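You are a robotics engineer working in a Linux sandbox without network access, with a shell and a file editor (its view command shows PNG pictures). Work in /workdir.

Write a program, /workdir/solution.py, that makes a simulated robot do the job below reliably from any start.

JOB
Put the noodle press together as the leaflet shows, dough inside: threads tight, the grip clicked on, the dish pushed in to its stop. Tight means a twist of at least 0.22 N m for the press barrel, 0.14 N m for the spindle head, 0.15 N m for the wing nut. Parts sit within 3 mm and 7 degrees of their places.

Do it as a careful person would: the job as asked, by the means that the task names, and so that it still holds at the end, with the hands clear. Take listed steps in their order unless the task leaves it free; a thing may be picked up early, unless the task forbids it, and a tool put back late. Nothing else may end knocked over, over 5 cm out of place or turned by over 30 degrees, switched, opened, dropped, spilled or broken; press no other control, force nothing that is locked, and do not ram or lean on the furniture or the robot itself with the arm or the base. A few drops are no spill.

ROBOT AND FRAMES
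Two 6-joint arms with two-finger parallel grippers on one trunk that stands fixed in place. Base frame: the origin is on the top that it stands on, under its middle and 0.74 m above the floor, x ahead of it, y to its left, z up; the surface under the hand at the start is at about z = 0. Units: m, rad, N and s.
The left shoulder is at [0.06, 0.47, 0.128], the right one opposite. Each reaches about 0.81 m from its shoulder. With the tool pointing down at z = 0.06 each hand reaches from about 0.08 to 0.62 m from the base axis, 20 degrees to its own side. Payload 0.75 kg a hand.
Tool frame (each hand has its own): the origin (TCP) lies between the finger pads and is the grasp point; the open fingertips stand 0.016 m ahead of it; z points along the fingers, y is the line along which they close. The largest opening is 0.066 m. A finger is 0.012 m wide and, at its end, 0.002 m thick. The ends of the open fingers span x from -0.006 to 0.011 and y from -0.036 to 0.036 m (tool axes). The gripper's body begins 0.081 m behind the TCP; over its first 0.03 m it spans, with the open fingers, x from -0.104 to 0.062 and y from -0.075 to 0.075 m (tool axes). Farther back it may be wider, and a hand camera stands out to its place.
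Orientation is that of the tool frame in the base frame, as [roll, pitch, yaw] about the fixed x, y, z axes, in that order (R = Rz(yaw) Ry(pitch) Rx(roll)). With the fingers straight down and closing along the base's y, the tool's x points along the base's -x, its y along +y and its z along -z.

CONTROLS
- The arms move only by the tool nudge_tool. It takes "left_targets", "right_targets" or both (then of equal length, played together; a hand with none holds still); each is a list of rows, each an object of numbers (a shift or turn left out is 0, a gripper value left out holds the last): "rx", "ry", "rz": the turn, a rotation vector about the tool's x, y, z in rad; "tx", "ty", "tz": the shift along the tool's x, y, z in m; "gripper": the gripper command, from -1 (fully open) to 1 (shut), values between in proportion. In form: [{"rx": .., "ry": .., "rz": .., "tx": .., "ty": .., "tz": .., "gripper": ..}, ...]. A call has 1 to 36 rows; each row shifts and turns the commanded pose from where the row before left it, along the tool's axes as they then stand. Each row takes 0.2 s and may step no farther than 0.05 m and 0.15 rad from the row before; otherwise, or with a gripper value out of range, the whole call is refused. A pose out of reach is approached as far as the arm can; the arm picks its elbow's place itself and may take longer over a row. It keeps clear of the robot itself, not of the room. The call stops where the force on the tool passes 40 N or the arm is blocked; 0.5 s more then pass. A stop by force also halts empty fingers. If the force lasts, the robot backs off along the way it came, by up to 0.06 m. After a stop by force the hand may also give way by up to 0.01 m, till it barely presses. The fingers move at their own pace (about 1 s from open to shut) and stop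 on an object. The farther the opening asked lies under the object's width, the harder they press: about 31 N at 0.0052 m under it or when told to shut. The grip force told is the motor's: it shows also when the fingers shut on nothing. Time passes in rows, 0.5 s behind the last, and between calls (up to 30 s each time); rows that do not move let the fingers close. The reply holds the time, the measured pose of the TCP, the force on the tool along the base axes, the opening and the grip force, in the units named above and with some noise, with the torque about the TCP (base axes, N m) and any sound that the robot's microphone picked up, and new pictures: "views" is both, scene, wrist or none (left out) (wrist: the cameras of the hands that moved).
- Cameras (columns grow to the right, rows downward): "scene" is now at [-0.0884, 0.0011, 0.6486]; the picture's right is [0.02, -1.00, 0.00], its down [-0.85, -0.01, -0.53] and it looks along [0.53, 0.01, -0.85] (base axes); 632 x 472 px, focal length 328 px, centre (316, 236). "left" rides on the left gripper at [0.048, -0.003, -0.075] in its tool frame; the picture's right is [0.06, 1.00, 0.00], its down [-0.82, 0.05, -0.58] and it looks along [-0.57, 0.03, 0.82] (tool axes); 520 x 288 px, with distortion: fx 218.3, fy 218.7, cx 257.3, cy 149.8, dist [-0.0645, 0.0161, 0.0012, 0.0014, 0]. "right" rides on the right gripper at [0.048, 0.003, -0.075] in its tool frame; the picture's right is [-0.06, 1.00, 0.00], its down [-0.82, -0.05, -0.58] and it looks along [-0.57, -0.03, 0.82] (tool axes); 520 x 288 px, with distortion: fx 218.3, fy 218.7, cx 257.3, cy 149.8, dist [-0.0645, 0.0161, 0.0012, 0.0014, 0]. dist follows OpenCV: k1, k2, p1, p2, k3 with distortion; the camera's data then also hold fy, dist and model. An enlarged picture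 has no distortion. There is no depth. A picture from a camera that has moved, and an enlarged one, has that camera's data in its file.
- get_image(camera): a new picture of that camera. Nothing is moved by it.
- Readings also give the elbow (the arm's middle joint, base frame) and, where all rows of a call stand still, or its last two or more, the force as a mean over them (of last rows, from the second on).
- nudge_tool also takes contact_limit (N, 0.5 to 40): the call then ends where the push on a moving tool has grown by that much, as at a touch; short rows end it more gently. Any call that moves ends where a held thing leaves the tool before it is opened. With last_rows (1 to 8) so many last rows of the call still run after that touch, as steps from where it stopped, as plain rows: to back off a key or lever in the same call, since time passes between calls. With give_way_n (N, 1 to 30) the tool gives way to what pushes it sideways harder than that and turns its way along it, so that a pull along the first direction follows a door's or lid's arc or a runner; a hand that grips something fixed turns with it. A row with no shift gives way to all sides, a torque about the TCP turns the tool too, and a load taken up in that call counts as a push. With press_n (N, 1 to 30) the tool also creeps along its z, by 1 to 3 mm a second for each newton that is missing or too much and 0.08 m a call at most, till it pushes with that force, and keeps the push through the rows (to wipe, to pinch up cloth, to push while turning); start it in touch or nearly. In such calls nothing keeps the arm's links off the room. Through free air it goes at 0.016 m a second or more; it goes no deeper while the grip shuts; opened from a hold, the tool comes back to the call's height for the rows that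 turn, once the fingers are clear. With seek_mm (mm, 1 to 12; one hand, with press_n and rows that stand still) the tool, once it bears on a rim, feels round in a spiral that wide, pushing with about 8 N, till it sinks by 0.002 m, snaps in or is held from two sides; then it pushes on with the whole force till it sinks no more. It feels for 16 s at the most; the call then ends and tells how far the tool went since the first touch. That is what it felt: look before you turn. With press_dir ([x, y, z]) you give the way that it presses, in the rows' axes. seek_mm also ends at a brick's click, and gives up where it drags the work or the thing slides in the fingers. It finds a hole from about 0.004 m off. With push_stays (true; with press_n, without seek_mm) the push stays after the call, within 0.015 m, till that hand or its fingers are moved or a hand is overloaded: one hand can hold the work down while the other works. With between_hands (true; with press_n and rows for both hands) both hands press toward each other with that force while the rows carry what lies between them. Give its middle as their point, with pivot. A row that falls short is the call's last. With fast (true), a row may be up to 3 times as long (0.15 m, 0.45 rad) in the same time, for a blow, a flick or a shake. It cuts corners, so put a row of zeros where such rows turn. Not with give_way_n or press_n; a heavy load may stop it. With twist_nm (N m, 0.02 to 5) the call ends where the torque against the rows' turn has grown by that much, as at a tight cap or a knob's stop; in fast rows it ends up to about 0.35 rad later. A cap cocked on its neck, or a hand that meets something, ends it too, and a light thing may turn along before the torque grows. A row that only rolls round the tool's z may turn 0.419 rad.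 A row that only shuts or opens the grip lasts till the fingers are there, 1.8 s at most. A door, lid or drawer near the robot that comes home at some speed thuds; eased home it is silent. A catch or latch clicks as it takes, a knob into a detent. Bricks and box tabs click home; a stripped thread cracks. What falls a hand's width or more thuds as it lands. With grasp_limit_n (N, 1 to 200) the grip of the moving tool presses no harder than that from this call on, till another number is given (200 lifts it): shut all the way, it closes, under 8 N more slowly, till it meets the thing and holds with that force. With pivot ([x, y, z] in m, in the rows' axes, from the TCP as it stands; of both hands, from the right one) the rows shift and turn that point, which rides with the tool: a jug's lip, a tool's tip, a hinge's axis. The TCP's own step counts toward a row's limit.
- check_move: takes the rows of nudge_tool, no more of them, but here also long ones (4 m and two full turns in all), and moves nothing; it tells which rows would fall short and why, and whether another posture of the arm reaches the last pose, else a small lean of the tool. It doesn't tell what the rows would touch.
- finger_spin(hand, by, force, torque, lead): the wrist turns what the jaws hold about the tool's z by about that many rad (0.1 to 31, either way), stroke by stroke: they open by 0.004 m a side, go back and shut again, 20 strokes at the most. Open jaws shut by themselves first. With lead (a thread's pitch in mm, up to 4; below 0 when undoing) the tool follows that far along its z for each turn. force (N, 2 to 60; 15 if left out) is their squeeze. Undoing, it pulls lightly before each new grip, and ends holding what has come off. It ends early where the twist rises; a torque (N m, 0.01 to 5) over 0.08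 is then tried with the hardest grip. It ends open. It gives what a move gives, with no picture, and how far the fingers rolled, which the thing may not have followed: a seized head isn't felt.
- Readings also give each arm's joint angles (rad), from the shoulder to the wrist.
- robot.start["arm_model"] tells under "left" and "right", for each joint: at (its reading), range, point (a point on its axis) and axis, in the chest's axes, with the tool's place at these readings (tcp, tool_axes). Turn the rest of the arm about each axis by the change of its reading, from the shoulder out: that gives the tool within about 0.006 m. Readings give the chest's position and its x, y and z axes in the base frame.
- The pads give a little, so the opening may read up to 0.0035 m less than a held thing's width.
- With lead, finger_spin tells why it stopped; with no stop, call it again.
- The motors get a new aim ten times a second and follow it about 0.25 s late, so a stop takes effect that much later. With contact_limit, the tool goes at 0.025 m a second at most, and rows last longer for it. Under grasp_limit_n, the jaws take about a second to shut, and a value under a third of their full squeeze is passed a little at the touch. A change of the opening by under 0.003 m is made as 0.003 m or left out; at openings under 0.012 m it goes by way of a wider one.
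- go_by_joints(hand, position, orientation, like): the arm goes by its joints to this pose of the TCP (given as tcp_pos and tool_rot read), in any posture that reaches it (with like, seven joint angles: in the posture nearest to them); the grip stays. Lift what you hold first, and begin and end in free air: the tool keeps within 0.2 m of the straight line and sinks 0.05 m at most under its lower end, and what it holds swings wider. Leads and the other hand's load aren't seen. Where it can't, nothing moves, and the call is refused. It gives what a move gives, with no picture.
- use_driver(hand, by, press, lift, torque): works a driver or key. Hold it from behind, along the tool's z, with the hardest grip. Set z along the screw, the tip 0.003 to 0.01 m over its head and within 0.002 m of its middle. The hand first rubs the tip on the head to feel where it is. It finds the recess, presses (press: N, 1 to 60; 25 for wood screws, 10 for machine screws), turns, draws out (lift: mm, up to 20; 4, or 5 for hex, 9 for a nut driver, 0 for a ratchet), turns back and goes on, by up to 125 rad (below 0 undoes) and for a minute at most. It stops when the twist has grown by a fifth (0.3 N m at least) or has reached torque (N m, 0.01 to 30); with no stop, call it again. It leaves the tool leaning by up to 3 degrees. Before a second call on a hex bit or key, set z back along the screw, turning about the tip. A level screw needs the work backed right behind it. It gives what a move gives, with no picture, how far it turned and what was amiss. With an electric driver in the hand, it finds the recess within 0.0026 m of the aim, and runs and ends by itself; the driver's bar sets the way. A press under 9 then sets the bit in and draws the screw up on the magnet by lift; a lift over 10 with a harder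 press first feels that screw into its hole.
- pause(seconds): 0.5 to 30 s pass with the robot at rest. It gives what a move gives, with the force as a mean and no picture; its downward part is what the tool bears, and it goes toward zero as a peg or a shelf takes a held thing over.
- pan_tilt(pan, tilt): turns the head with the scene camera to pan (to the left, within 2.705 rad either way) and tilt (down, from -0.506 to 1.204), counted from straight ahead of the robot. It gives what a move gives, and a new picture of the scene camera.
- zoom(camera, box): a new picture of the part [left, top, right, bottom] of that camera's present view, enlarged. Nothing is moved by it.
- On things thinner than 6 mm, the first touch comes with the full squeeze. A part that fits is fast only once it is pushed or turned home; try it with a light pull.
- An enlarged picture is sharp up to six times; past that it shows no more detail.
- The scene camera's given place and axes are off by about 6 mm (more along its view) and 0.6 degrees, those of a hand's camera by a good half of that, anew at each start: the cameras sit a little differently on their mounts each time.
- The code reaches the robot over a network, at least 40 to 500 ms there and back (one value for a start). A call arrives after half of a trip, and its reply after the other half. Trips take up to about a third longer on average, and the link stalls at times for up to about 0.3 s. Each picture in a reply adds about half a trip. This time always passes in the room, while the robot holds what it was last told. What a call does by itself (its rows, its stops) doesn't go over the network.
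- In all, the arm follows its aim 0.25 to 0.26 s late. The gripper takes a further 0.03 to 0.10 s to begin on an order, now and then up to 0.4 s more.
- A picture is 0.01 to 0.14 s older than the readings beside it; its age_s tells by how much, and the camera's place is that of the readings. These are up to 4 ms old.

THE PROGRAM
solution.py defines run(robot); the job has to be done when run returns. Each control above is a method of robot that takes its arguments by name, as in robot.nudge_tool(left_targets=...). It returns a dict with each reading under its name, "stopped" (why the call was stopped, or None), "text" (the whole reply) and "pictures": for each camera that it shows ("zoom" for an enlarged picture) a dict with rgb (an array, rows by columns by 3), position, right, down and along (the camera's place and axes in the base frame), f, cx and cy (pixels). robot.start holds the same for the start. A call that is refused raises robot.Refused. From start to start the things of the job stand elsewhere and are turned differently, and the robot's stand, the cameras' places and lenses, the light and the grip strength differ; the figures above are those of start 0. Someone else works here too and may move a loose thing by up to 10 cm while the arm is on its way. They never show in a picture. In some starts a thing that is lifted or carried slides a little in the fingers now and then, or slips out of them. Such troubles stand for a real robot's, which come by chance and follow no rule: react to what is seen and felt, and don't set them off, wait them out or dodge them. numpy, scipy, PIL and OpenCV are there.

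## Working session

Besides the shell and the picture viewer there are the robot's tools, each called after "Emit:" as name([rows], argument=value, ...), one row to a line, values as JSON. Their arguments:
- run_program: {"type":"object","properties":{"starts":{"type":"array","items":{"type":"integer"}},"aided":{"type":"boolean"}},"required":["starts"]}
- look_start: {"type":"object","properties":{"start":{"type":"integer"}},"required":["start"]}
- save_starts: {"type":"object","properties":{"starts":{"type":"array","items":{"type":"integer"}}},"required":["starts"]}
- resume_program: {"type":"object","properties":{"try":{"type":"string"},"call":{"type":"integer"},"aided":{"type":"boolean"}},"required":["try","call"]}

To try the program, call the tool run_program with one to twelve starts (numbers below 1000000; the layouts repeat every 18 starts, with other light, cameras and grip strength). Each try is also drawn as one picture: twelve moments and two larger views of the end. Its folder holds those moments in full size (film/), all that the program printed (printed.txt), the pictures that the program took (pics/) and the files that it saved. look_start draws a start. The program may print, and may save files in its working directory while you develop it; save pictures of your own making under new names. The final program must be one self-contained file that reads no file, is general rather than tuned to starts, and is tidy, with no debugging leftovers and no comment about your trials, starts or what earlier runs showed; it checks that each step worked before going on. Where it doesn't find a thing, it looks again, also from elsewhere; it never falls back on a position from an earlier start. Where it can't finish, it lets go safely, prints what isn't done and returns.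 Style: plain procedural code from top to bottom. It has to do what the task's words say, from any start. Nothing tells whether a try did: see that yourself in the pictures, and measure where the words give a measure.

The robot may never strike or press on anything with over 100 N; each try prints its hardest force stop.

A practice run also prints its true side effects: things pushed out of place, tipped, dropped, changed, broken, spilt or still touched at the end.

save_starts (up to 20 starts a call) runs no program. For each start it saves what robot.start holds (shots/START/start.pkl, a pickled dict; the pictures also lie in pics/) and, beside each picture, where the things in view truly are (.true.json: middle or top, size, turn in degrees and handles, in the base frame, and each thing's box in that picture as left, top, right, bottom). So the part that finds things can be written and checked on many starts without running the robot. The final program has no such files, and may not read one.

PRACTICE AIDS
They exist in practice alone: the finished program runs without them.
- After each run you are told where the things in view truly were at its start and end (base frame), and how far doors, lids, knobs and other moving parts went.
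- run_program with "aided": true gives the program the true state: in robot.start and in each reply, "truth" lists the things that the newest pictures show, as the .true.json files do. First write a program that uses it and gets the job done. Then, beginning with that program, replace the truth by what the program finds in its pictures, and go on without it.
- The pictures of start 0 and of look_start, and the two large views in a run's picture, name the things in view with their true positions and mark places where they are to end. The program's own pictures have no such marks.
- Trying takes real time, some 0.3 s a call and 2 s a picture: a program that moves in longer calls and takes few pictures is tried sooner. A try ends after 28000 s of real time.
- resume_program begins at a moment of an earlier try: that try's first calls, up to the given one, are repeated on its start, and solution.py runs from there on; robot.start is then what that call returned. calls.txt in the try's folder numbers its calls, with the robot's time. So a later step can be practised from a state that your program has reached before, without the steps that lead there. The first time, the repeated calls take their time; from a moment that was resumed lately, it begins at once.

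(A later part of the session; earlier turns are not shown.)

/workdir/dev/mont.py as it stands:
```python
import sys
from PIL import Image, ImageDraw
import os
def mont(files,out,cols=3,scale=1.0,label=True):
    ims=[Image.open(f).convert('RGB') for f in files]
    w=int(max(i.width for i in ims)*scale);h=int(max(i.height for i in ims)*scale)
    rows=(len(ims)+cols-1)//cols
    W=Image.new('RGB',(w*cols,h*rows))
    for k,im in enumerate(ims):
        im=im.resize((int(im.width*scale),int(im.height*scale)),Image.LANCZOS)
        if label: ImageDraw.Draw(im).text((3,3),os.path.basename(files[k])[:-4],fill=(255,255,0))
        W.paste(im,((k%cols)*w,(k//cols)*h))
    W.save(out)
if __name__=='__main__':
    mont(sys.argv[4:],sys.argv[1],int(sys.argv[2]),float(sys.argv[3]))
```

```bash
cd /workdir
cat > dev/kin0.py <<'EOF'
import numpy as np, pickle
from scipy.spatial.transform import Rotation as Rot
SIDE={'left':1,'right':-1}
def rot(v): return Rot.from_rotvec(v).as_matrix()
def rv(R): return Rot.from_matrix(R).as_rotvec()
def pose(R,p):
    T=np.eye(4);T[:3,:3]=R;T[:3,3]=p;return T
def Rz(a): return rot([0,0,a])
def Ry(a): return rot([0,a,0])
def Rx(a): return rot([a,0,0])
DOWN=Ry(np.pi)
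def tool(r,h): return pose(Rot.from_euler('xyz',r[h+'_tool_rot']).as_matrix(),r[h+'_tcp_pos'])
def rows_to(A,B,step=0.035,ang=0.13,n=None):
    d=B[:3,3]-A[:3,3]; w=rv(A[:3,:3].T@B[:3,:3])
    n=n or max(1,int(np.ceil(max(np.linalg.norm(d)/step,np.linalg.norm(w)/ang))))
    rows=[]
    for i in range(n):
        t=(A[:3,:3]@rot(w*i/n)).T@d/n
        rows.append(dict(zip(('tx','ty','tz','rx','ry','rz'),map(float,[*t,*(w/n)]))))
    return rows
def move(robot,r,**T):
    n=max(len(rows_to(tool(r,h),B)) for h,B in T.items())
    R={h+'_targets':rows_to(tool(r,h),B,n=n) for h,B in T.items()}
    for i in range(0,n,36):
        r=robot.nudge_tool(**{k:v[i:i+36] for k,v in R.items()})
    return r
def proj(p,X):
    d=np.asarray(X)-p['position']
    return np.array([p['cx']+p['f']*(d@p['right'])/(d@p['along']),p['cy']+p['f']*(d@p['down'])/(d@p['along'])])
def zoom_at(robot,cam,p,X,k):
    H,W=p['rgb'].shape[:2]
    u,v=proj(p,X); w,h=W/k,H/k
    l=np.clip(u-w/2,0,W-w);t=np.clip(v-h/2,0,H-h)
    return robot.zoom(camera=cam,box=[int(l),int(t),int(l+w),int(t+h)])['pictures']['zoom']
EOF
cat > solution.py <<'EOF'
import sys; sys.path.insert(0,'/workdir/dev')
from kin0 import *
def run(robot):
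    r=robot.start
    r=move(robot,r,left=pose(DOWN,[0.25,0.5,0.28]),right=pose(DOWN,[0.25,-0.5,0.28]))
    r=robot.pan_tilt(pan=0,tilt=1.05)
    p=r['pictures']['scene']
    T={t['name']:t for t in r['truth']}
    out={'truth':T,'scene':p,'zoom':{},'over':[]}
    for y in (0.27,-0.27):
        out['over'].append(zoom_at(robot,'scene',p,[0.3,y,0],2.0))
    for n in ('noodle press stand','noodle die','dough roll','crank','noodle dish','press barrel','spindle head','wing nut','crank grip'):
        if n in T: out['zoom'][n]=zoom_at(robot,'scene',p,T[n]['centre'],4.5 if n in('noodle press stand','noodle dish') else 6)
    for h in SIDE:
        out[h]=robot.zoom(camera=h,box=[100,50,420,227])['pictures']['zoom']
    r=robot.nudge_tool(left_targets=[{'gripper':0.3}],right_targets=[{'gripper':0.3}])
    r=robot.pause(seconds=1)
    for h in SIDE:
        out[h+'2']=robot.zoom(camera=h,box=[180,90,340,179])['pictures']['zoom']
    out['r']=r
    pickle.dump(out,open('data.pkl','wb'))
EOF
```

```text
(no output)
```

Emit:
run_program(starts=[0,1,2,3,4,5,6,7,8,9,10,11], aided=true)

```text
start 0: the program ran to its end; ended at 9 s after 19 calls; force stops 0; side effects: none; picture: runs/005_start0/film.png
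truly, at the start (base frame, m): noodle press stand middle [0.419, -0.041, 0.028], turned -96.0 degrees; noodle die middle [0.396, 0.175, 0.013], turned 13.0 degrees; dough roll middle [0.338, 0.42, 0.027], turned 34.0 degrees; crank middle [0.376, -0.182, 0.025], turned -9.0 degrees; noodle dish middle [0.542, -0.417, 0.01], turned 153.0 degrees; press barrel middle [0.342, 0.291, 0.046], turned 86.0 degrees; spindle head middle [0.434, 0.331, 0.037], turned 147.0 degrees; wing nut middle [0.574, -0.302, 0.009], turned -91.0 degrees; crank grip middle [0.23, -0.18, 0.015], turned 140.0 degrees; beige prep board middle [0.402, 0.286, 0.004], turned -94.0 degrees; blue prep board middle [0.339, -0.323, 0.008], turned -86.0 degrees; noodle press leaflet middle [0.639, -0.028, 0.133], turned -90.0 degrees
truly, at the end (base frame, m): noodle press stand middle [0.419, -0.041, 0.028], turned -96.0 degrees; noodle die middle [0.396, 0.175, 0.013], turned 13.0 degrees; dough roll middle [0.338, 0.42, 0.027], turned 34.0 degrees; crank middle [0.376, -0.182, 0.025], turned -9.0 degrees; noodle dish middle [0.542, -0.417, 0.01], turned 153.0 degrees; press barrel middle [0.342, 0.291, 0.046], turned 86.0 degrees; spindle head middle [0.434, 0.331, 0.037], turned 147.0 degrees; wing nut middle [0.574, -0.302, 0.009], turned -91.0 degrees; crank grip middle [0.23, -0.18, 0.015], turned 140.0 degrees; napkin middle [0.393, 0.553, 0.019], its own corners [[0.388, 0.567, 0.001], [0.329, 0.482, 0.001], [0.484, 0.516, 0.001], [0.448, 0.68, -0.017]], 23% lying open; blue prep board middle [0.339, -0.323, 0.008], turned -86.0 degrees; beige prep board middle [0.402, 0.286, 0.004], turned -94.0 degrees

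start 1: the program ran to its end; ended at 10 s after 19 calls; force stops 0; side effects: none; picture: runs/005_start1/film.png
truly, at the start (base frame, m): noodle press stand middle [0.321, 0.012, 0.028], turned -84.0 degrees; noodle die middle [0.372, 0.355, 0.013], turned 10.0 degrees; dough roll middle [0.107, 0.249, 0.019], turned 68.0 degrees; crank middle [0.293, 0.148, 0.022], turned 60.0 degrees; noodle dish middle [0.229, -0.415, 0.016], turned -13.0 degrees; press barrel middle [0.287, 0.362, 0.036], turned -41.0 degrees; spindle head middle [0.349, 0.272, 0.049], turned 87.0 degrees; wing nut middle [0.347, -0.108, 0.016], turned 146.0 degrees; crank grip middle [0.215, -0.107, 0.016], turned 49.0 degrees; blue prep board middle [0.266, -0.251, 0.008], turned -87.0 degrees; beige prep board middle [0.302, 0.32, 0.004], turned -93.0 degrees; noodle press leaflet middle [0.548, 0.038, 0.133], turned -89.0 degrees
truly, at the end (base frame, m): noodle press stand middle [0.321, 0.012, 0.028], turned -84.0 degrees; noodle die middle [0.372, 0.355, 0.013], turned 10.0 degrees; dough roll middle [0.107, 0.249, 0.019], turned 68.0 degrees; crank middle [0.293, 0.148, 0.022], turned 60.0 degrees; noodle dish middle [0.229, -0.415, 0.016], turned -13.0 degrees; press barrel middle [0.287, 0.362, 0.036], turned -41.0 degrees; spindle head middle [0.349, 0.272, 0.049], turned 87.0 degrees; wing nut middle [0.347, -0.108, 0.016], turned 146.0 degrees; crank grip middle [0.215, -0.107, 0.016], turned 49.0 degrees; napkin middle [0.294, 0.603, 0.019], its own corners [[0.289, 0.617, 0.001], [0.229, 0.532, 0.001], [0.384, 0.566, 0.001], [0.348, 0.73, -0.017]], 23% lying open; beige prep board middle [0.302, 0.32, 0.004], turned -93.0 degrees; blue prep board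 middle [0.266, -0.251, 0.008], turned -87.0 degrees

start 2: the program ran to its end; ended at 15 s after 19 calls; force stops 0; side effects: none; picture: runs/005_start2/film.png
truly, at the start (base frame, m): noodle press stand middle [0.392, 0.032, 0.028], turned -95.0 degrees; noodle die middle [0.213, 0.285, 0.009], turned 72.0 degrees; dough roll middle [0.352, 0.182, 0.019], turned 11.0 degrees; crank middle [0.197, 0.177, 0.017], turned -143.0 degrees; noodle dish middle [0.305, -0.345, 0.018], turned -163.0 degrees; press barrel middle [0.347, 0.416, 0.036], turned -118.0 degrees; spindle head middle [0.396, 0.32, 0.049], turned 88.0 degrees; wing nut middle [0.379, -0.141, 0.017], turned 172.0 degrees; crank grip middle [0.196, -0.102, 0.011], turned 135.0 degrees; blue prep board middle [0.355, -0.205, 0.008], turned -94.0 degrees; beige prep board middle [0.348, 0.367, 0.004], turned -92.0 degrees; noodle press leaflet middle [0.6, 0.09, 0.133], turned -90.0 degrees
truly, at the end (base frame, m): noodle press stand middle [0.392, 0.032, 0.028], turned -95.0 degrees; noodle die middle [0.213, 0.285, 0.009], turned 72.0 degrees; dough roll middle [0.352, 0.182, 0.019], turned 11.0 degrees; crank middle [0.197, 0.177, 0.017], turned -143.0 degrees; noodle dish middle [0.305, -0.345, 0.018], turned -163.0 degrees; press barrel middle [0.347, 0.416, 0.036], turned -118.0 degrees; spindle head middle [0.396, 0.32, 0.049], turned 88.0 degrees; wing nut middle [0.379, -0.141, 0.017], turned 172.0 degrees; crank grip middle [0.196, -0.102, 0.011], turned 135.0 degrees; napkin middle [0.343, 0.653, 0.019], its own corners [[0.338, 0.667, 0.001], [0.279, 0.582, 0.001], [0.434, 0.616, 0.001], [0.398, 0.78, -0.017]], 23% lying open; beige prep board middle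 [0.348, 0.367, 0.004], turned -92.0 degrees; blue prep board middle [0.355, -0.205, 0.008], turned -94.0 degrees

start 3: the program ran to its end; ended at 13 s after 19 calls; force stops 0; side effects: none; picture: runs/005_start3/film.png
truly, at the start (base frame, m): noodle press stand middle [0.384, -0.098, 0.028], turned -72.0 degrees; noodle die middle [0.155, 0.337, 0.005], turned 101.0 degrees; dough roll middle [0.286, 0.121, 0.027], turned -132.0 degrees; crank middle [0.252, -0.279, 0.028], turned 170.0 degrees; noodle dish middle [0.274, -0.362, 0.018], turned -90.0 degrees; press barrel middle [0.293, 0.212, 0.046], turned 85.0 degrees; spindle head middle [0.375, 0.215, 0.037], turned -157.0 degrees; wing nut middle [0.402, -0.572, 0.009], turned -121.0 degrees; crank grip middle [0.484, -0.386, 0.011], turned -78.0 degrees; beige prep board middle [0.353, 0.207, 0.004], turned -95.0 degrees; blue prep board middle [0.335, -0.35, 0.008], turned -89.0 degrees; noodle press leaflet middle [0.593, -0.075, 0.133], turned -90.0 degrees
truly, at the end (base frame, m): noodle press stand middle [0.384, -0.098, 0.028], turned -72.0 degrees; noodle die middle [0.155, 0.337, 0.005], turned 101.0 degrees; dough roll middle [0.286, 0.121, 0.027], turned -132.0 degrees; crank middle [0.252, -0.279, 0.028], turned 170.0 degrees; noodle dish middle [0.274, -0.362, 0.018], turned -90.0 degrees; press barrel middle [0.293, 0.212, 0.046], turned 85.0 degrees; spindle head middle [0.375, 0.215, 0.037], turned -157.0 degrees; wing nut middle [0.402, -0.572, 0.009], turned -121.0 degrees; crank grip middle [0.484, -0.386, 0.011], turned -78.0 degrees; napkin middle [0.344, 0.503, 0.019], its own corners [[0.339, 0.517, 0.001], [0.279, 0.432, 0.001], [0.434,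 0.466, 0.001], [0.398, 0.63, -0.017]], 23% lying open; blue prep board middle [0.335, -0.35, 0.008], turned -89.0 degrees; beige prep board middle [0.353, 0.207, 0.004], turned -95.0 degrees

start 4: the program ran to its end; ended at 11 s after 19 calls; force stops 0; side effects: none; picture: runs/005_start4/film.png
truly, at the start (base frame, m): noodle press stand middle [0.304, -0.152, 0.028], turned -58.0 degrees; noodle die middle [0.099, 0.022, 0.005], turned -39.0 degrees; dough roll middle [0.122, 0.283, 0.019], turned -143.0 degrees; crank middle [0.2, -0.385, 0.033], turned 26.0 degrees; noodle dish middle [0.256, -0.528, 0.018], turned 151.0 degrees; press barrel middle [0.324, 0.222, 0.036], turned -156.0 degrees; spindle head middle [0.37, 0.142, 0.037], turned 73.0 degrees; wing nut middle [0.355, -0.289, 0.016], turned 154.0 degrees; crank grip middle [0.417, -0.457, 0.011], turned -9.0 degrees; napkin middle [0.294, 0.453, 0.019], its own corners [[0.289, 0.467, 0.001], [0.229, 0.382, 0.001], [0.384, 0.416, 0.001], [0.348, 0.58, -0.017]], 23% lying open; blue prep board middle [0.278, -0.424, 0.008], turned -82.0 degrees; beige prep board middle [0.311, 0.17, 0.004], turned -92.0 degrees; noodle press leaflet middle [0.55, -0.092, 0.133], turned -89.0 degrees; top drawer tower drawer middle [0.443, 0.83, -0.011], slid to 0.0 (shut 0.0, open 0.304)
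truly, at the end (base frame, m): noodle press stand middle [0.304, -0.152, 0.028], turned -58.0 degrees; noodle die middle [0.099, 0.022, 0.005], turned -39.0 degrees; dough roll middle [0.122, 0.283, 0.019], turned -143.0 degrees; crank middle [0.2, -0.385, 0.033], turned 26.0 degrees; noodle dish middle [0.256, -0.528, 0.018], turned 151.0 degrees; press barrel middle [0.324, 0.222, 0.036], turned -156.0 degrees; spindle head middle [0.37, 0.142, 0.037], turned 73.0 degrees; wing nut middle [0.355, -0.289, 0.016], turned 154.0 degrees; crank grip middle [0.417, -0.457, 0.011], turned -9.0 degrees; napkin middle [0.294, 0.453, 0.019], its own corners [[0.289, 0.467, 0.001], [0.229, 0.382, 0.001], [0.384, 0.416, 0.001], [0.348, 0.58, -0.017]], 23% lying open; blue prep board middle [0.278, -0.424, 0.008], turned -82.0 degrees; beige prep board middle [0.311, 0.17, 0.004], turned -92.0 degrees
truly, parts that move: top drawer tower drawer slides from 0 (shut) to 304 (open) mm: 0 at the start, 0 to 0 on the way, 0 at the end

start 5: the program ran to its end; ended at 10 s after 19 calls; force stops 0; side effects: none; picture: runs/005_start5/film.png
truly, at the start (base frame, m): noodle press stand middle [0.427, -0.063, 0.028], turned 66.0 degrees; noodle die middle [0.61, 0.185, 0.005], turned 82.0 degrees; dough roll middle [0.276, 0.34, 0.027], turned 58.0 degrees; crank middle [0.508, -0.282, 0.01], turned -91.0 degrees; noodle dish middle [0.281, -0.381, 0.018], turned 63.0 degrees; press barrel middle [0.382, 0.165, 0.036], turned 10.0 degrees; spindle head middle [0.369, 0.248, 0.037], turned -11.0 degrees; wing nut middle [0.452, -0.431, 0.016], turned -103.0 degrees; crank grip middle [0.393, -0.212, 0.019], turned 68.0 degrees; beige prep board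 middle [0.349, 0.216, 0.004], turned -93.0 degrees; blue prep board middle [0.365, -0.311, 0.008], turned -90.0 degrees; noodle press leaflet middle [0.643, -0.075, 0.133], turned -90.0 degrees; napkin middle [0.393, 0.503, 0.019], its own corners [[0.388, 0.517, 0.001], [0.329, 0.432, 0.001], [0.484, 0.466, 0.001], [0.448, 0.63, -0.017]], 23% lying open
truly, at the end (base frame, m): noodle press stand middle [0.427, -0.063, 0.028], turned 66.0 degrees; noodle die middle [0.61, 0.185, 0.005], turned 82.0 degrees; dough roll middle [0.276, 0.34, 0.027], turned 58.0 degrees; crank middle [0.508, -0.282, 0.01], turned -91.0 degrees; noodle dish middle [0.281, -0.381, 0.018], turned 63.0 degrees; press barrel middle [0.382, 0.165, 0.036], turned 10.0 degrees; spindle head middle [0.369, 0.248, 0.037], turned -11.0 degrees; wing nut middle [0.452, -0.431, 0.016], turned -103.0 degrees; crank grip middle [0.393, -0.212, 0.019], turned 68.0 degrees; napkin middle [0.393, 0.503, 0.019], its own corners [[0.388, 0.517, 0.001], [0.329, 0.432, 0.001], [0.484, 0.466, 0.001], [0.448, 0.63, -0.017]], 23% lying open; blue prep board middle [0.365, -0.311, 0.008], turned -90.0 degrees; beige prep board middle [0.349, 0.216, 0.004], turned -93.0 degrees

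start 6: the program ran to its end; ended at 13 s after 19 calls; force stops 0; side effects: none; picture: runs/005_start6/film.png
truly, at the start (base frame, m): noodle press stand middle [0.426, 0.102, 0.028], turned -89.0 degrees; noodle die middle [0.243, 0.321, 0.005], turned -81.0 degrees; dough roll middle [0.376, 0.227, 0.027], turned 51.0 degrees; crank middle [0.293, -0.059, 0.01], turned -174.0 degrees; noodle dish middle [0.286, -0.376, 0.018], turned 63.0 degrees; press barrel middle [0.352, 0.357, 0.046], turned 90.0 degrees; spindle head middle [0.437, 0.365, 0.037], turned 27.0 degrees; wing nut middle [0.228, -0.267, 0.008], turned -18.0 degrees; crank grip middle [0.524, -0.103, 0.011], turned -152.0 degrees; blue prep board middle [0.361, -0.236, 0.008], turned -93.0 degrees; noodle press leaflet middle [0.643, 0.075, 0.133], turned -90.0 degrees; beige prep board middle [0.412, 0.356, 0.004], turned -90.0 degrees
truly, at the end (base frame, m): noodle press stand middle [0.426, 0.102, 0.028], turned -89.0 degrees; noodle die middle [0.243, 0.321, 0.005], turned -81.0 degrees; dough roll middle [0.376, 0.227, 0.027], turned 51.0 degrees; crank middle [0.293, -0.059, 0.01], turned -174.0 degrees; noodle dish middle [0.286, -0.376, 0.018], turned 63.0 degrees; press barrel middle [0.352, 0.357, 0.046], turned 90.0 degrees; spindle head middle [0.437, 0.365, 0.037], turned 27.0 degrees; wing nut middle [0.228, -0.267, 0.008], turned -18.0 degrees; crank grip middle [0.524, -0.103, 0.011], turned -152.0 degrees; napkin middle [0.393, 0.653, 0.019], its own corners [[0.388, 0.667, 0.001], [0.329, 0.582, 0.001], [0.484, 0.616, 0.001], [0.448, 0.78, -0.017]], 23% lying open; beige prep board middle [0.412, 0.356, 0.004], turned -90.0 degrees; blue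 prep board middle [0.361, -0.236, 0.008], turned -93.0 degrees

start 7: the program ran to its end; ended at 8 s after 19 calls; force stops 0; side effects: none; picture: runs/005_start7/film.png
truly, at the start (base frame, m): noodle press stand middle [0.422, 0.043, 0.028], turned 112.0 degrees; noodle die middle [0.408, 0.181, 0.013], turned 78.0 degrees; dough roll middle [0.178, 0.179, 0.019], turned 123.0 degrees; crank middle [0.37, -0.449, 0.017], turned 137.0 degrees; noodle dish middle [0.481, -0.362, 0.018], turned -164.0 degrees; press barrel middle [0.374, 0.324, 0.036], turned -93.0 degrees; spindle head middle [0.455, 0.255, 0.049], turned 88.0 degrees; wing nut middle [0.339, -0.086, 0.009], turned -23.0 degrees; crank grip middle [0.498, -0.15, 0.019], turned -125.0 degrees; blue prep board middle [0.403, -0.273, 0.008], turned -89.0 degrees; beige prep board middle [0.407, 0.302, 0.004], turned -92.0 degrees; noodle press leaflet middle [0.642, 0.012, 0.133], turned -90.0 degrees
truly, at the end (base frame, m): noodle press stand middle [0.422, 0.043, 0.028], turned 112.0 degrees; noodle die middle [0.408, 0.181, 0.013], turned 78.0 degrees; dough roll middle [0.178, 0.179, 0.019], turned 123.0 degrees; crank middle [0.37, -0.449, 0.017], turned 137.0 degrees; noodle dish middle [0.481, -0.362, 0.018], turned -164.0 degrees; press barrel middle [0.374, 0.324, 0.036], turned -93.0 degrees; spindle head middle [0.455, 0.255, 0.049], turned 88.0 degrees; wing nut middle [0.339, -0.086, 0.009], turned -23.0 degrees; crank grip middle [0.498, -0.15, 0.019], turned -125.0 degrees; napkin middle [0.394, 0.603, 0.019], its own corners [[0.389, 0.617, 0.001], [0.329, 0.532, 0.001], [0.484, 0.566, 0.001], [0.448, 0.73, -0.017]], 23% lying open; beige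 prep board middle [0.407, 0.302, 0.004], turned -92.0 degrees; blue prep board middle [0.403, -0.273, 0.008], turned -89.0 degrees

start 8: the program ran to its end; ended at 12 s after 19 calls; force stops 0; side effects: none; picture: runs/005_start8/film.png
truly, at the start (base frame, m): noodle press stand middle [0.321, 0.087, 0.028], turned -25.0 degrees; noodle die middle [0.352, 0.451, 0.013], turned 104.0 degrees; dough roll middle [0.361, 0.248, 0.027], turned -34.0 degrees; crank middle [0.128, -0.259, 0.025], turned 77.0 degrees; noodle dish middle [0.261, -0.342, 0.017], turned 151.0 degrees; press barrel middle [0.241, 0.338, 0.036], turned -146.0 degrees; spindle head middle [0.329, 0.343, 0.037], turned 78.0 degrees; wing nut middle [0.417, -0.174, 0.009], turned -104.0 degrees; crank grip middle [0.298, -0.101, 0.019], turned -157.0 degrees; blue prep board middle [0.239, -0.194, 0.008], turned -94.0 degrees; noodle press leaflet middle [0.542, 0.086, 0.133], turned -87.0 degrees; beige prep board middle [0.295, 0.357, 0.004], turned -89.0 degrees
truly, at the end (base frame, m): noodle press stand middle [0.321, 0.087, 0.028], turned -25.0 degrees; noodle die middle [0.352, 0.451, 0.013], turned 104.0 degrees; dough roll middle [0.361, 0.248, 0.027], turned -34.0 degrees; crank middle [0.128, -0.259, 0.025], turned 77.0 degrees; noodle dish middle [0.261, -0.342, 0.017], turned 151.0 degrees; press barrel middle [0.241, 0.338, 0.036], turned -146.0 degrees; spindle head middle [0.329, 0.343, 0.037], turned 78.0 degrees; wing nut middle [0.417, -0.174, 0.009], turned -104.0 degrees; crank grip middle [0.298, -0.101, 0.019], turned -157.0 degrees; napkin middle [0.293, 0.653, 0.019], its own corners [[0.288, 0.667, 0.001], [0.229, 0.582, 0.001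], [0.384, 0.616, 0.001], [0.348, 0.78, -0.017]], 23% lying open; beige prep board middle [0.295, 0.357, 0.004], turned -89.0 degrees; blue prep board middle [0.239, -0.194, 0.008], turned -94.0 degrees

start 9: the program ran to its end; ended at 9 s after 19 calls; force stops 0; side effects: none; picture: runs/005_start9/film.png
truly, at the start (base frame, m): noodle press stand middle [0.348, -0.025, 0.028], turned -90.0 degrees; noodle die middle [0.321, 0.083, 0.005], turned -90.0 degrees; dough roll middle [0.332, 0.363, 0.027], turned -136.0 degrees; crank middle [0.261, -0.123, 0.017], turned -172.0 degrees; noodle dish middle [0.402, -0.428, 0.018], turned -40.0 degrees; press barrel middle [0.288, 0.26, 0.046], turned 90.0 degrees; spindle head middle [0.387, 0.239, 0.037], turned 61.0 degrees; wing nut middle [0.195, -0.189, 0.009], turned 130.0 degrees; crank grip middle [0.366, -0.104, 0.011], turned -99.0 degrees; beige prep board middle [0.348, 0.26, 0.004], turned -90.0 degrees; noodle press leaflet middle [0.593, -0.025, 0.133], turned -90.0 degrees; blue prep board middle [0.359, -0.311, 0.008], turned -89.0 degrees
truly, at the end (base frame, m): noodle press stand middle [0.348, -0.025, 0.028], turned -90.0 degrees; noodle die middle [0.321, 0.083, 0.005], turned -90.0 degrees; dough roll middle [0.332, 0.363, 0.027], turned -136.0 degrees; crank middle [0.261, -0.123, 0.017], turned -172.0 degrees; noodle dish middle [0.402, -0.428, 0.018], turned -40.0 degrees; press barrel middle [0.288, 0.26, 0.046], turned 90.0 degrees; spindle head middle [0.387, 0.239, 0.037], turned 61.0 degrees; wing nut middle [0.195, -0.189, 0.009], turned 130.0 degrees; crank grip middle [0.366, -0.104, 0.011], turned -99.0 degrees; napkin middle [0.343, 0.553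, 0.019], its own corners [[0.338, 0.567, 0.001], [0.279, 0.482, 0.001], [0.434, 0.516, 0.001], [0.398, 0.68, -0.017]], 23% lying open; blue prep board middle [0.359, -0.311, 0.008], turned -89.0 degrees; beige prep board middle [0.348, 0.26, 0.004], turned -90.0 degrees

start 10: the program ran to its end; ended at 15 s after 19 calls; force stops 0; side effects: none; picture: runs/005_start10/film.png
truly, at the start (base frame, m): noodle press stand middle [0.439, 0.031, 0.028], turned -94.0 degrees; noodle die middle [0.359, 0.196, 0.009], turned 95.0 degrees; dough roll middle [0.29, 0.462, 0.027], turned 117.0 degrees; crank middle [0.262, -0.174, 0.017], turned -119.0 degrees; noodle dish middle [0.28, -0.342, 0.018], turned -146.0 degrees; press barrel middle [0.34, 0.35, 0.046], turned 92.0 degrees; spindle head middle [0.438, 0.348, 0.037], turned -64.0 degrees; wing nut middle [0.26, -0.031, 0.009], turned 133.0 degrees; crank grip middle [0.341, -0.148, 0.019], turned 61.0 degrees; blue prep board middle [0.395, -0.259, 0.008], turned -97.0 degrees; beige prep board middle [0.4, 0.352, 0.004], turned -88.0 degrees; noodle press leaflet middle [0.643, 0.025, 0.133], turned -90.0 degrees
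truly, at the end (base frame, m): noodle press stand middle [0.439, 0.031, 0.028], turned -94.0 degrees; noodle die middle [0.359, 0.196, 0.009], turned 95.0 degrees; dough roll middle [0.29, 0.462, 0.027], turned 117.0 degrees; crank middle [0.262, -0.174, 0.017], turned -119.0 degrees; noodle dish middle [0.28, -0.342, 0.018], turned -146.0 degrees; press barrel middle [0.34, 0.35, 0.046], turned 92.0 degrees; spindle head middle [0.438, 0.348, 0.037], turned -64.0 degrees; wing nut middle [0.26, -0.031, 0.009], turned 133.0 degrees; crank grip middle [0.341, -0.148, 0.019], turned 61.0 degrees; napkin middle [0.393, 0.603, 0.019], its own corners [[0.388, 0.617, 0.001], [0.329, 0.532, 0.001], [0.484, 0.566, 0.001], [0.448, 0.73, -0.017]], 23% lying open; beige prep board middle [0.4, 0.352, 0.004], turned -88.0 degrees; blue prep board middle [0.395, -0.259, 0.008], turned -97.0 degrees

start 11: the program ran to its end; ended at 11 s after 19 calls; force stops 0; side effects: none; picture: runs/005_start11/film.png
truly, at the start (base frame, m): noodle press stand middle [0.373, 0.024, 0.028], turned 85.0 degrees; noodle die middle [0.211, 0.482, 0.005], turned -52.0 degrees; dough roll middle [0.216, 0.165, 0.023], turned 97.0 degrees; crank middle [0.426, -0.227, 0.025], turned -53.0 degrees; noodle dish middle [0.256, -0.327, 0.018], turned 155.0 degrees; press barrel middle [0.334, 0.327, 0.036], turned -90.0 degrees; spindle head middle [0.328, 0.262, 0.037], turned -126.0 degrees; wing nut middle [0.177, -0.077, 0.009], turned 139.0 degrees; crank grip middle [0.338, -0.069, 0.011], turned 172.0 degrees; blue prep board middle [0.363, -0.244, 0.008], turned -90.0 degrees; beige prep board middle [0.317, 0.297, 0.004], turned -111.0 degrees; noodle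 press leaflet middle [0.593, 0.025, 0.133], turned -90.0 degrees
truly, at the end (base frame, m): noodle press stand middle [0.373, 0.024, 0.028], turned 85.0 degrees; noodle die middle [0.211, 0.482, 0.005], turned -52.0 degrees; dough roll middle [0.216, 0.165, 0.023], turned 97.0 degrees; crank middle [0.426, -0.227, 0.025], turned -53.0 degrees; noodle dish middle [0.256, -0.327, 0.018], turned 155.0 degrees; press barrel middle [0.334, 0.327, 0.036], turned -90.0 degrees; spindle head middle [0.328, 0.262, 0.037], turned -126.0 degrees; wing nut middle [0.177, -0.077, 0.009], turned 139.0 degrees; crank grip middle [0.338, -0.069, 0.011], turned 172.0 degrees; napkin middle [0.343, 0.603, 0.019], its own corners [[0.338, 0.617, 0.001], [0.279, 0.532, 0.001], [0.434, 0.566, 0.001], [0.398, 0.73, -0.017]], 23% lying open; beige prep board middle [0.317, 0.297, 0.004], turned -111.0 degrees; blue prep board middle [0.363, -0.244, 0.008], turned -90.0 degrees
```

Emit:
run_program(starts=[12,13,14,15,16,17], aided=true)

```text
start 12: the program ran to its end; ended at 19 s after 19 calls; force stops 0; side effects: none; picture: runs/006_start12/film.png
truly, at the start (base frame, m): noodle press stand middle [0.436, -0.124, 0.028], turned 82.0 degrees; noodle die middle [0.166, 0.34, 0.005], turned -160.0 degrees; dough roll middle [0.267, 0.147, 0.027], turned 148.0 degrees; crank middle [0.291, -0.071, 0.017], turned 110.0 degrees; noodle dish middle [0.42, -0.483, 0.018], turned 102.0 degrees; press barrel middle [0.371, 0.271, 0.036], turned 87.0 degrees; spindle head middle [0.403, 0.194, 0.049], turned 97.0 degrees; wing nut middle [0.352, -0.286, 0.016], turned 33.0 degrees; crank grip middle [0.533, -0.273, 0.011], turned -124.0 degrees; blue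 prep board middle [0.381, -0.381, 0.008], turned -83.0 degrees; beige prep board middle [0.349, 0.233, 0.004], turned -83.0 degrees; noodle press leaflet middle [0.65, -0.052, 0.133], turned -91.0 degrees
truly, at the end (base frame, m): noodle press stand middle [0.436, -0.124, 0.028], turned 82.0 degrees; noodle die middle [0.166, 0.34, 0.005], turned -160.0 degrees; dough roll middle [0.267, 0.147, 0.027], turned 148.0 degrees; crank middle [0.291, -0.071, 0.017], turned 110.0 degrees; noodle dish middle [0.42, -0.483, 0.018], turned 102.0 degrees; press barrel middle [0.371, 0.271, 0.036], turned 87.0 degrees; spindle head middle [0.403, 0.194, 0.049], turned 97.0 degrees; wing nut middle [0.352, -0.286, 0.016], turned 33.0 degrees; crank grip middle [0.533, -0.273, 0.011], turned -124.0 degrees; napkin middle [0.393, 0.503, 0.019], its own corners [[0.388, 0.517, 0.001], [0.329, 0.432, 0.001], [0.484, 0.466, 0.001], [0.448, 0.63, -0.017]], 23% lying open; blue prep board middle [0.381, -0.381, 0.008], turned -83.0 degrees; beige prep board middle [0.349, 0.233, 0.004], turned -83.0 degrees

start 13: the program ran to its end; ended at 12 s after 19 calls; force stops 0; side effects: none; picture: runs/006_start13/film.png
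truly, at the start (base frame, m): noodle press stand middle [0.385, 0.093, 0.028], turned -97.0 degrees; noodle die middle [0.234, 0.002, 0.005], turned 30.0 degrees; dough roll middle [0.372, 0.261, 0.027], turned 125.0 degrees; crank middle [0.312, -0.124, 0.029], turned -116.0 degrees; noodle dish middle [0.417, -0.29, 0.018], turned 70.0 degrees; press barrel middle [0.291, 0.355, 0.046], turned 85.0 degrees; spindle head middle [0.415, 0.354, 0.037], turned -64.0 degrees; wing nut middle [0.19, -0.159, 0.009], turned 107.0 degrees; crank grip middle [0.192, -0.085, 0.011], turned -155.0 degrees; beige prep board middle [0.351, 0.35, 0.004], turned -95.0 degrees; blue prep board middle [0.348, -0.21, 0.008], turned -90.0 degrees; noodle press leaflet middle [0.593, 0.075, 0.133], turned -90.0 degrees; napkin middle [0.344, 0.653, 0.019], its own corners [[0.339, 0.667, 0.001], [0.279, 0.582, 0.001], [0.434, 0.616, 0.001], [0.398, 0.78, -0.017]], 23% lying open
truly, at the end (base frame, m): noodle press stand middle [0.385, 0.093, 0.028], turned -97.0 degrees; noodle die middle [0.234, 0.002, 0.005], turned 30.0 degrees; dough roll middle [0.372, 0.261, 0.027], turned 125.0 degrees; crank middle [0.312, -0.124, 0.029], turned -116.0 degrees; noodle dish middle [0.417, -0.29, 0.018], turned 70.0 degrees; press barrel middle [0.291, 0.355, 0.046], turned 85.0 degrees; spindle head middle [0.415, 0.354, 0.037], turned -64.0 degrees; wing nut middle [0.19, -0.159, 0.009], turned 107.0 degrees; crank grip middle [0.192, -0.085, 0.011], turned -155.0 degrees; napkin middle [0.344, 0.653, 0.019], its own corners [[0.339, 0.667, 0.001], [0.279, 0.582, 0.001], [0.434, 0.616, 0.001], [0.398, 0.78, -0.017]], 23% lying open; beige prep board middle [0.351, 0.35, 0.004], turned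 -95.0 degrees; blue prep board middle [0.348, -0.21, 0.008], turned -90.0 degrees

start 14: the program ran to its end; ended at 11 s after 19 calls; force stops 0; side effects: none; picture: runs/006_start14/film.png
truly, at the start (base frame, m): noodle press stand middle [0.375, -0.035, 0.028], turned -106.0 degrees; noodle die middle [0.163, 0.118, 0.005], turned 33.0 degrees; dough roll middle [0.316, 0.33, 0.027], turned 72.0 degrees; crank middle [0.324, -0.22, 0.022], turned 110.0 degrees; noodle dish middle [0.422, -0.438, 0.018], turned 79.0 degrees; press barrel middle [0.298, 0.152, 0.036], turned 19.0 degrees; spindle head middle [0.397, 0.205, 0.037], turned 175.0 degrees; wing nut middle [0.192, -0.002, 0.009], turned -67.0 degrees; crank grip middle [0.187, -0.2, 0.011], turned 156.0 degrees; beige prep board middle [0.346, 0.21, 0.004], turned -90.0 degrees; blue prep board middle [0.35, -0.384, 0.008], turned -83.0 degrees; noodle press leaflet middle [0.593, -0.075, 0.133], turned -90.0 degrees
truly, at the end (base frame, m): noodle press stand middle [0.375, -0.035, 0.028], turned -106.0 degrees; noodle die middle [0.163, 0.118, 0.005], turned 33.0 degrees; dough roll middle [0.316, 0.33, 0.027], turned 72.0 degrees; crank middle [0.324, -0.22, 0.022], turned 110.0 degrees; noodle dish middle [0.422, -0.438, 0.018], turned 79.0 degrees; press barrel middle [0.298, 0.152, 0.036], turned 19.0 degrees; spindle head middle [0.397, 0.205, 0.037], turned 175.0 degrees; wing nut middle [0.192, -0.002, 0.009], turned -67.0 degrees; crank grip middle [0.187, -0.2, 0.011], turned 156.0 degrees; napkin middle [0.344, 0.503, 0.019], its own corners [[0.339, 0.517, 0.001], [0.279, 0.432, 0.001], [0.434, 0.466, 0.001], [0.398, 0.63, -0.017]], 23% lying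 open; blue prep board middle [0.35, -0.384, 0.008], turned -83.0 degrees; beige prep board middle [0.346, 0.21, 0.004], turned -90.0 degrees

start 15: the program ran to its end; ended at 17 s after 19 calls; force stops 0; side effects: none; picture: runs/006_start15/film.png
truly, at the start (base frame, m): noodle press stand middle [0.427, 0.025, 0.028], turned -106.0 degrees; noodle die middle [0.268, 0.042, 0.005], turned -146.0 degrees; dough roll middle [0.338, 0.196, 0.024], turned 87.0 degrees; crank middle [0.336, -0.082, 0.01], turned 4.0 degrees; noodle dish middle [0.433, -0.388, 0.018], turned 26.0 degrees; press barrel middle [0.379, 0.323, 0.036], turned -7.0 degrees; spindle head middle [0.457, 0.341, 0.037], turned 174.0 degrees; wing nut middle [0.236, -0.4, 0.009], turned -180.0 degrees; crank grip middle [0.24, -0.217, 0.011], turned -171.0 degrees; blue prep board middle [0.403, -0.261, 0.008], turned -93.0 degrees; beige prep board middle [0.401, 0.345, 0.004], turned -94.0 degrees; noodle press leaflet middle [0.645, 0.019, 0.133], turned -89.0 degrees
truly, at the end (base frame, m): noodle press stand middle [0.427, 0.025, 0.028], turned -106.0 degrees; noodle die middle [0.268, 0.042, 0.005], turned -146.0 degrees; dough roll middle [0.338, 0.196, 0.024], turned 87.0 degrees; crank middle [0.336, -0.082, 0.01], turned 4.0 degrees; noodle dish middle [0.433, -0.388, 0.018], turned 26.0 degrees; press barrel middle [0.379, 0.323, 0.036], turned -7.0 degrees; spindle head middle [0.457, 0.341, 0.037], turned 174.0 degrees; wing nut middle [0.236, -0.4, 0.009], turned -180.0 degrees; crank grip middle [0.24, -0.217, 0.011], turned -171.0 degrees; napkin middle [0.393, 0.603, 0.019], its own corners [[0.388, 0.617, 0.001], [0.329, 0.532, 0.001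], [0.484, 0.566, 0.001], [0.448, 0.73, -0.017]], 23% lying open; beige prep board middle [0.401, 0.345, 0.004], turned -94.0 degrees; blue prep board middle [0.403, -0.261, 0.008], turned -93.0 degrees

start 16: the program ran to its end; ended at 12 s after 19 calls; force stops 0; side effects: none; picture: runs/006_start16/film.png
truly, at the start (base frame, m): noodle press stand middle [0.357, 0.08, 0.028], turned -60.0 degrees; noodle die middle [0.399, 0.434, 0.013], turned -79.0 degrees; dough roll middle [0.218, 0.412, 0.023], turned 41.0 degrees; crank middle [0.193, -0.136, 0.023], turned 144.0 degrees; noodle dish middle [0.374, -0.373, 0.018], turned 70.0 degrees; press barrel middle [0.287, 0.303, 0.036], turned -178.0 degrees; spindle head middle [0.398, 0.315, 0.049], turned 90.0 degrees; wing nut middle [0.415, -0.171, 0.016], turned -90.0 degrees; crank grip middle [0.229, 0.057, 0.011], turned -54.0 degrees; blue prep board middle [0.322, -0.253, 0.008], turned -90.0 degrees; beige prep board middle [0.348, 0.36, 0.004], turned -90.0 degrees; noodle press leaflet middle [0.592, 0.056, 0.133], turned -87.0 degrees
truly, at the end (base frame, m): noodle press stand middle [0.357, 0.08, 0.028], turned -60.0 degrees; noodle die middle [0.399, 0.434, 0.013], turned -79.0 degrees; dough roll middle [0.218, 0.412, 0.023], turned 41.0 degrees; crank middle [0.193, -0.136, 0.023], turned 144.0 degrees; noodle dish middle [0.374, -0.373, 0.018], turned 70.0 degrees; press barrel middle [0.287, 0.303, 0.036], turned -178.0 degrees; spindle head middle [0.398, 0.315, 0.049], turned 90.0 degrees; wing nut middle [0.415, -0.171, 0.016], turned -90.0 degrees; crank grip middle [0.229, 0.057, 0.011], turned -54.0 degrees; napkin middle [0.343, 0.653, 0.019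], its own corners [[0.338, 0.667, 0.001], [0.279, 0.582, 0.001], [0.434, 0.616, 0.001], [0.398, 0.78, -0.017]], 23% lying open; beige prep board middle [0.348, 0.36, 0.004], turned -90.0 degrees; blue prep board middle [0.322, -0.253, 0.008], turned -90.0 degrees

start 17: the program ran to its end; ended at 17 s after 19 calls; force stops 0; side effects: none; picture: runs/006_start17/film.png
truly, at the start (base frame, m): noodle press stand middle [0.384, 0.048, 0.028], turned 88.0 degrees; noodle die middle [0.287, 0.235, 0.013], turned -23.0 degrees; dough roll middle [0.109, 0.225, 0.019], turned 5.0 degrees; crank middle [0.206, -0.205, 0.025], turned -133.0 degrees; noodle dish middle [0.228, -0.36, 0.018], turned -156.0 degrees; press barrel middle [0.335, 0.406, 0.036], turned 124.0 degrees; spindle head middle [0.407, 0.312, 0.049], turned 91.0 degrees; wing nut middle [0.219, 0.01, 0.009], turned 112.0 degrees; crank grip middle [0.364, -0.378, 0.019], turned -44.0 degrees; blue prep board middle [0.304, -0.253, 0.008], turned -110.0 degrees; noodle press leaflet middle [0.591, 0.097, 0.133], turned -89.0 degrees; beige prep board middle [0.356, 0.356, 0.004], turned -89.0 degrees
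truly, at the end (base frame, m): noodle press stand middle [0.384, 0.048, 0.028], turned 88.0 degrees; noodle die middle [0.287, 0.235, 0.013], turned -23.0 degrees; dough roll middle [0.109, 0.225, 0.019], turned 5.0 degrees; crank middle [0.206, -0.205, 0.025], turned -133.0 degrees; noodle dish middle [0.228, -0.36, 0.018], turned -156.0 degrees; press barrel middle [0.335, 0.406, 0.036], turned 124.0 degrees; spindle head middle [0.407, 0.312, 0.049], turned 91.0 degrees; wing nut middle [0.219, 0.01, 0.009], turned 112.0 degrees; crank grip middle [0.364, -0.378, 0.019], turned -44.0 degrees; napkin middle [0.344, 0.653, 0.019], its own corners [[0.339, 0.667, 0.001], [0.279, 0.582, 0.001], [0.434, 0.616, 0.001], [0.398, 0.78, -0.017]], 23% lying open; beige prep board middle [0.356, 0.356, 0.004], turned -89.0 degrees; blue prep board middle [0.304, -0.253, 0.008], turned -110.0 degrees
```

```bash
cd /workdir; ls -la --time-style=full-iso runs/*/data.pkl | awk '{print $7,$9}'; df -h . | tail -1
```

```text
09:27:51.074338169 runs/005_start0/data.pkl
09:27:10.946337311 runs/005_start1/data.pkl
09:27:37.978337889 runs/005_start10/data.pkl
09:27:31.710337755 runs/005_start11/data.pkl
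09:27:14.946337397 runs/005_start2/data.pkl
09:27:17.046337442 runs/005_start3/data.pkl
09:27:54.714338247 runs/005_start4/data.pkl
09:27:37.478337878 runs/005_start5/data.pkl
09:27:56.626338288 runs/005_start6/data.pkl
09:27:54.346338239 runs/005_start7/data.pkl
09:27:35.374337833 runs/005_start8/data.pkl
09:27:09.486337280 runs/005_start9/data.pkl
09:29:11.690339892 runs/006_start12/data.pkl
09:29:04.050339729 runs/006_start13/data.pkl
09:29:04.538339739 runs/006_start14/data.pkl
09:29:09.630339848 runs/006_start15/data.pkl
09:29:32.526340338 runs/006_start16/data.pkl
09:29:37.282340439 runs/006_start17/data.pkl
/dev/vda        252G  1.8G   80G   3% /
```

```bash
cd /workdir; mkdir -p data; for d in runs/005_start* runs/006_start*; do cp $d/data.pkl data/s${d##*start}.pkl; done
cat > dev/util.py <<'EOF'
import pickle, numpy as np, cv2
from PIL import Image, ImageDraw
def load(s): return pickle.load(open(f'/workdir/data/s{s}.pkl','rb'))
def grid(ims,out,cols=3,scale=1.0,labels=None):
    ims=[Image.fromarray(np.ascontiguousarray(i).astype(np.uint8)) for i in ims]
    w=int(max(i.width for i in ims)*scale);h=int(max(i.height for i in ims)*scale)
    rows=(len(ims)+cols-1)//cols
    W=Image.new('RGB',(w*cols,h*rows))
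    for k,im in enumerate(ims):
        im=im.resize((int(im.width*scale),int(im.height*scale)),Image.LANCZOS)
        if labels: ImageDraw.Draw(im).text((3,3),str(labels[k]),fill=(255,255,0))
        W.paste(im,((k%cols)*w,(k//cols)*h))
    W.save(out)
EOF
cd dev; python3 -c "
from util import *
d=load(0);e=load(4)
grid([d['over'][0]['rgb'],d['over'][1]['rgb'],e['scene']['rgb'],d['left']['rgb'],d['left2']['rgb'],d['right']['rgb']],'/tmp/a.png',3)
"
```

```text
(no output)
```

View /tmp/a.png

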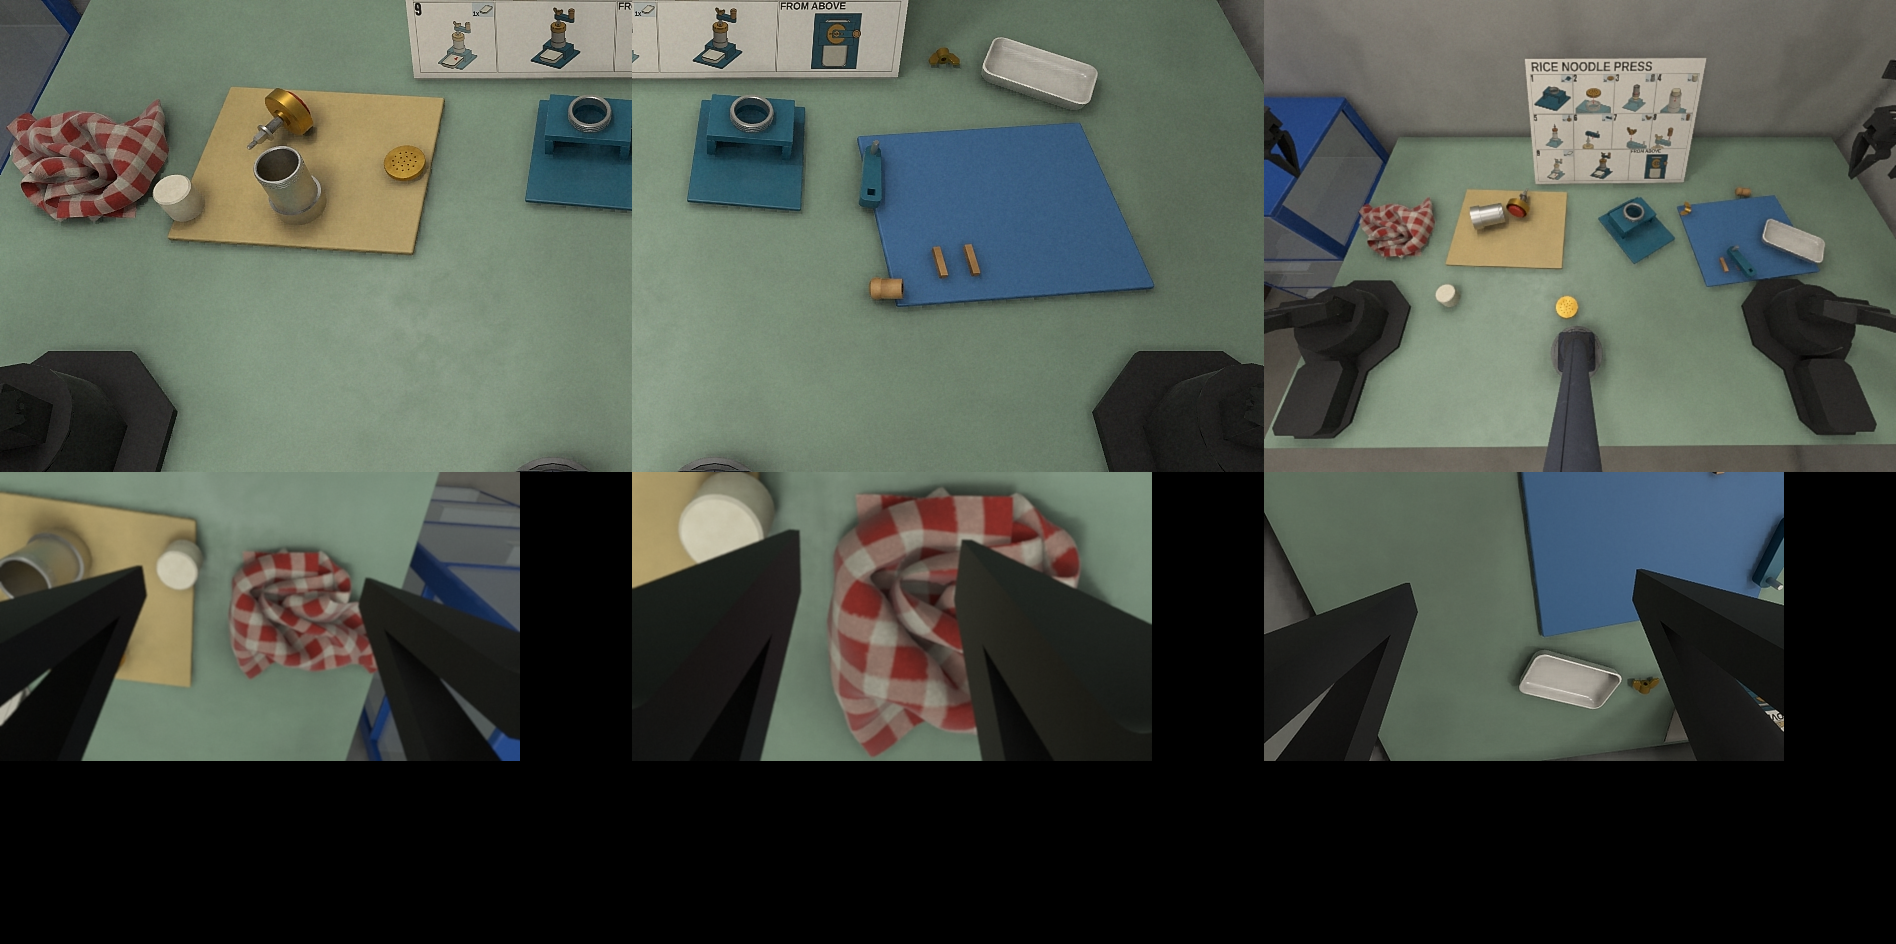

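```bash
cd /workdir/dev; python3 -c "
from util import *
from kin0 import proj
def crop(s,n,size):
    d=load(s);p=d['zoom'][n];X=np.array(d['truth'][n]['centre']);u,v=proj(p,X)
    k=p['f']/np.linalg.norm(X-p['position'])*size/2*1.1
    M=np.array([[150/k,0,150-u*150/k],[0,150/k,150-v*150/k]])
    im=cv2.warpAffine(p['rgb'],M,(300,300),flags=cv2.INTER_CUBIC).astype(float)
    return np.clip(im*150/np.percentile(im,70),0,255)
grid([crop(s,'wing nut',0.06) for s in range(18)]+[crop(s,'crank grip',0.06) for s in range(12)],'/tmp/a.png',6)
grid([crop(s,'spindle head',0.11) for s in (0,1,4,5,6,8,9,10,13,14,15,12)]+[crop(s,'press barrel',0.11) for s in (1,2,4,5,7,12)]+[crop(s,'crank',0.1) for s in (1,3,5,6,12,15)]+[crop(s,'noodle die',0.07) for s in (2,10,4)]+[crop(s,'noodle press stand',0.2) for s in (5,7,8)],'/tmp/b.png',6)
"
```

```text
(no output)
```

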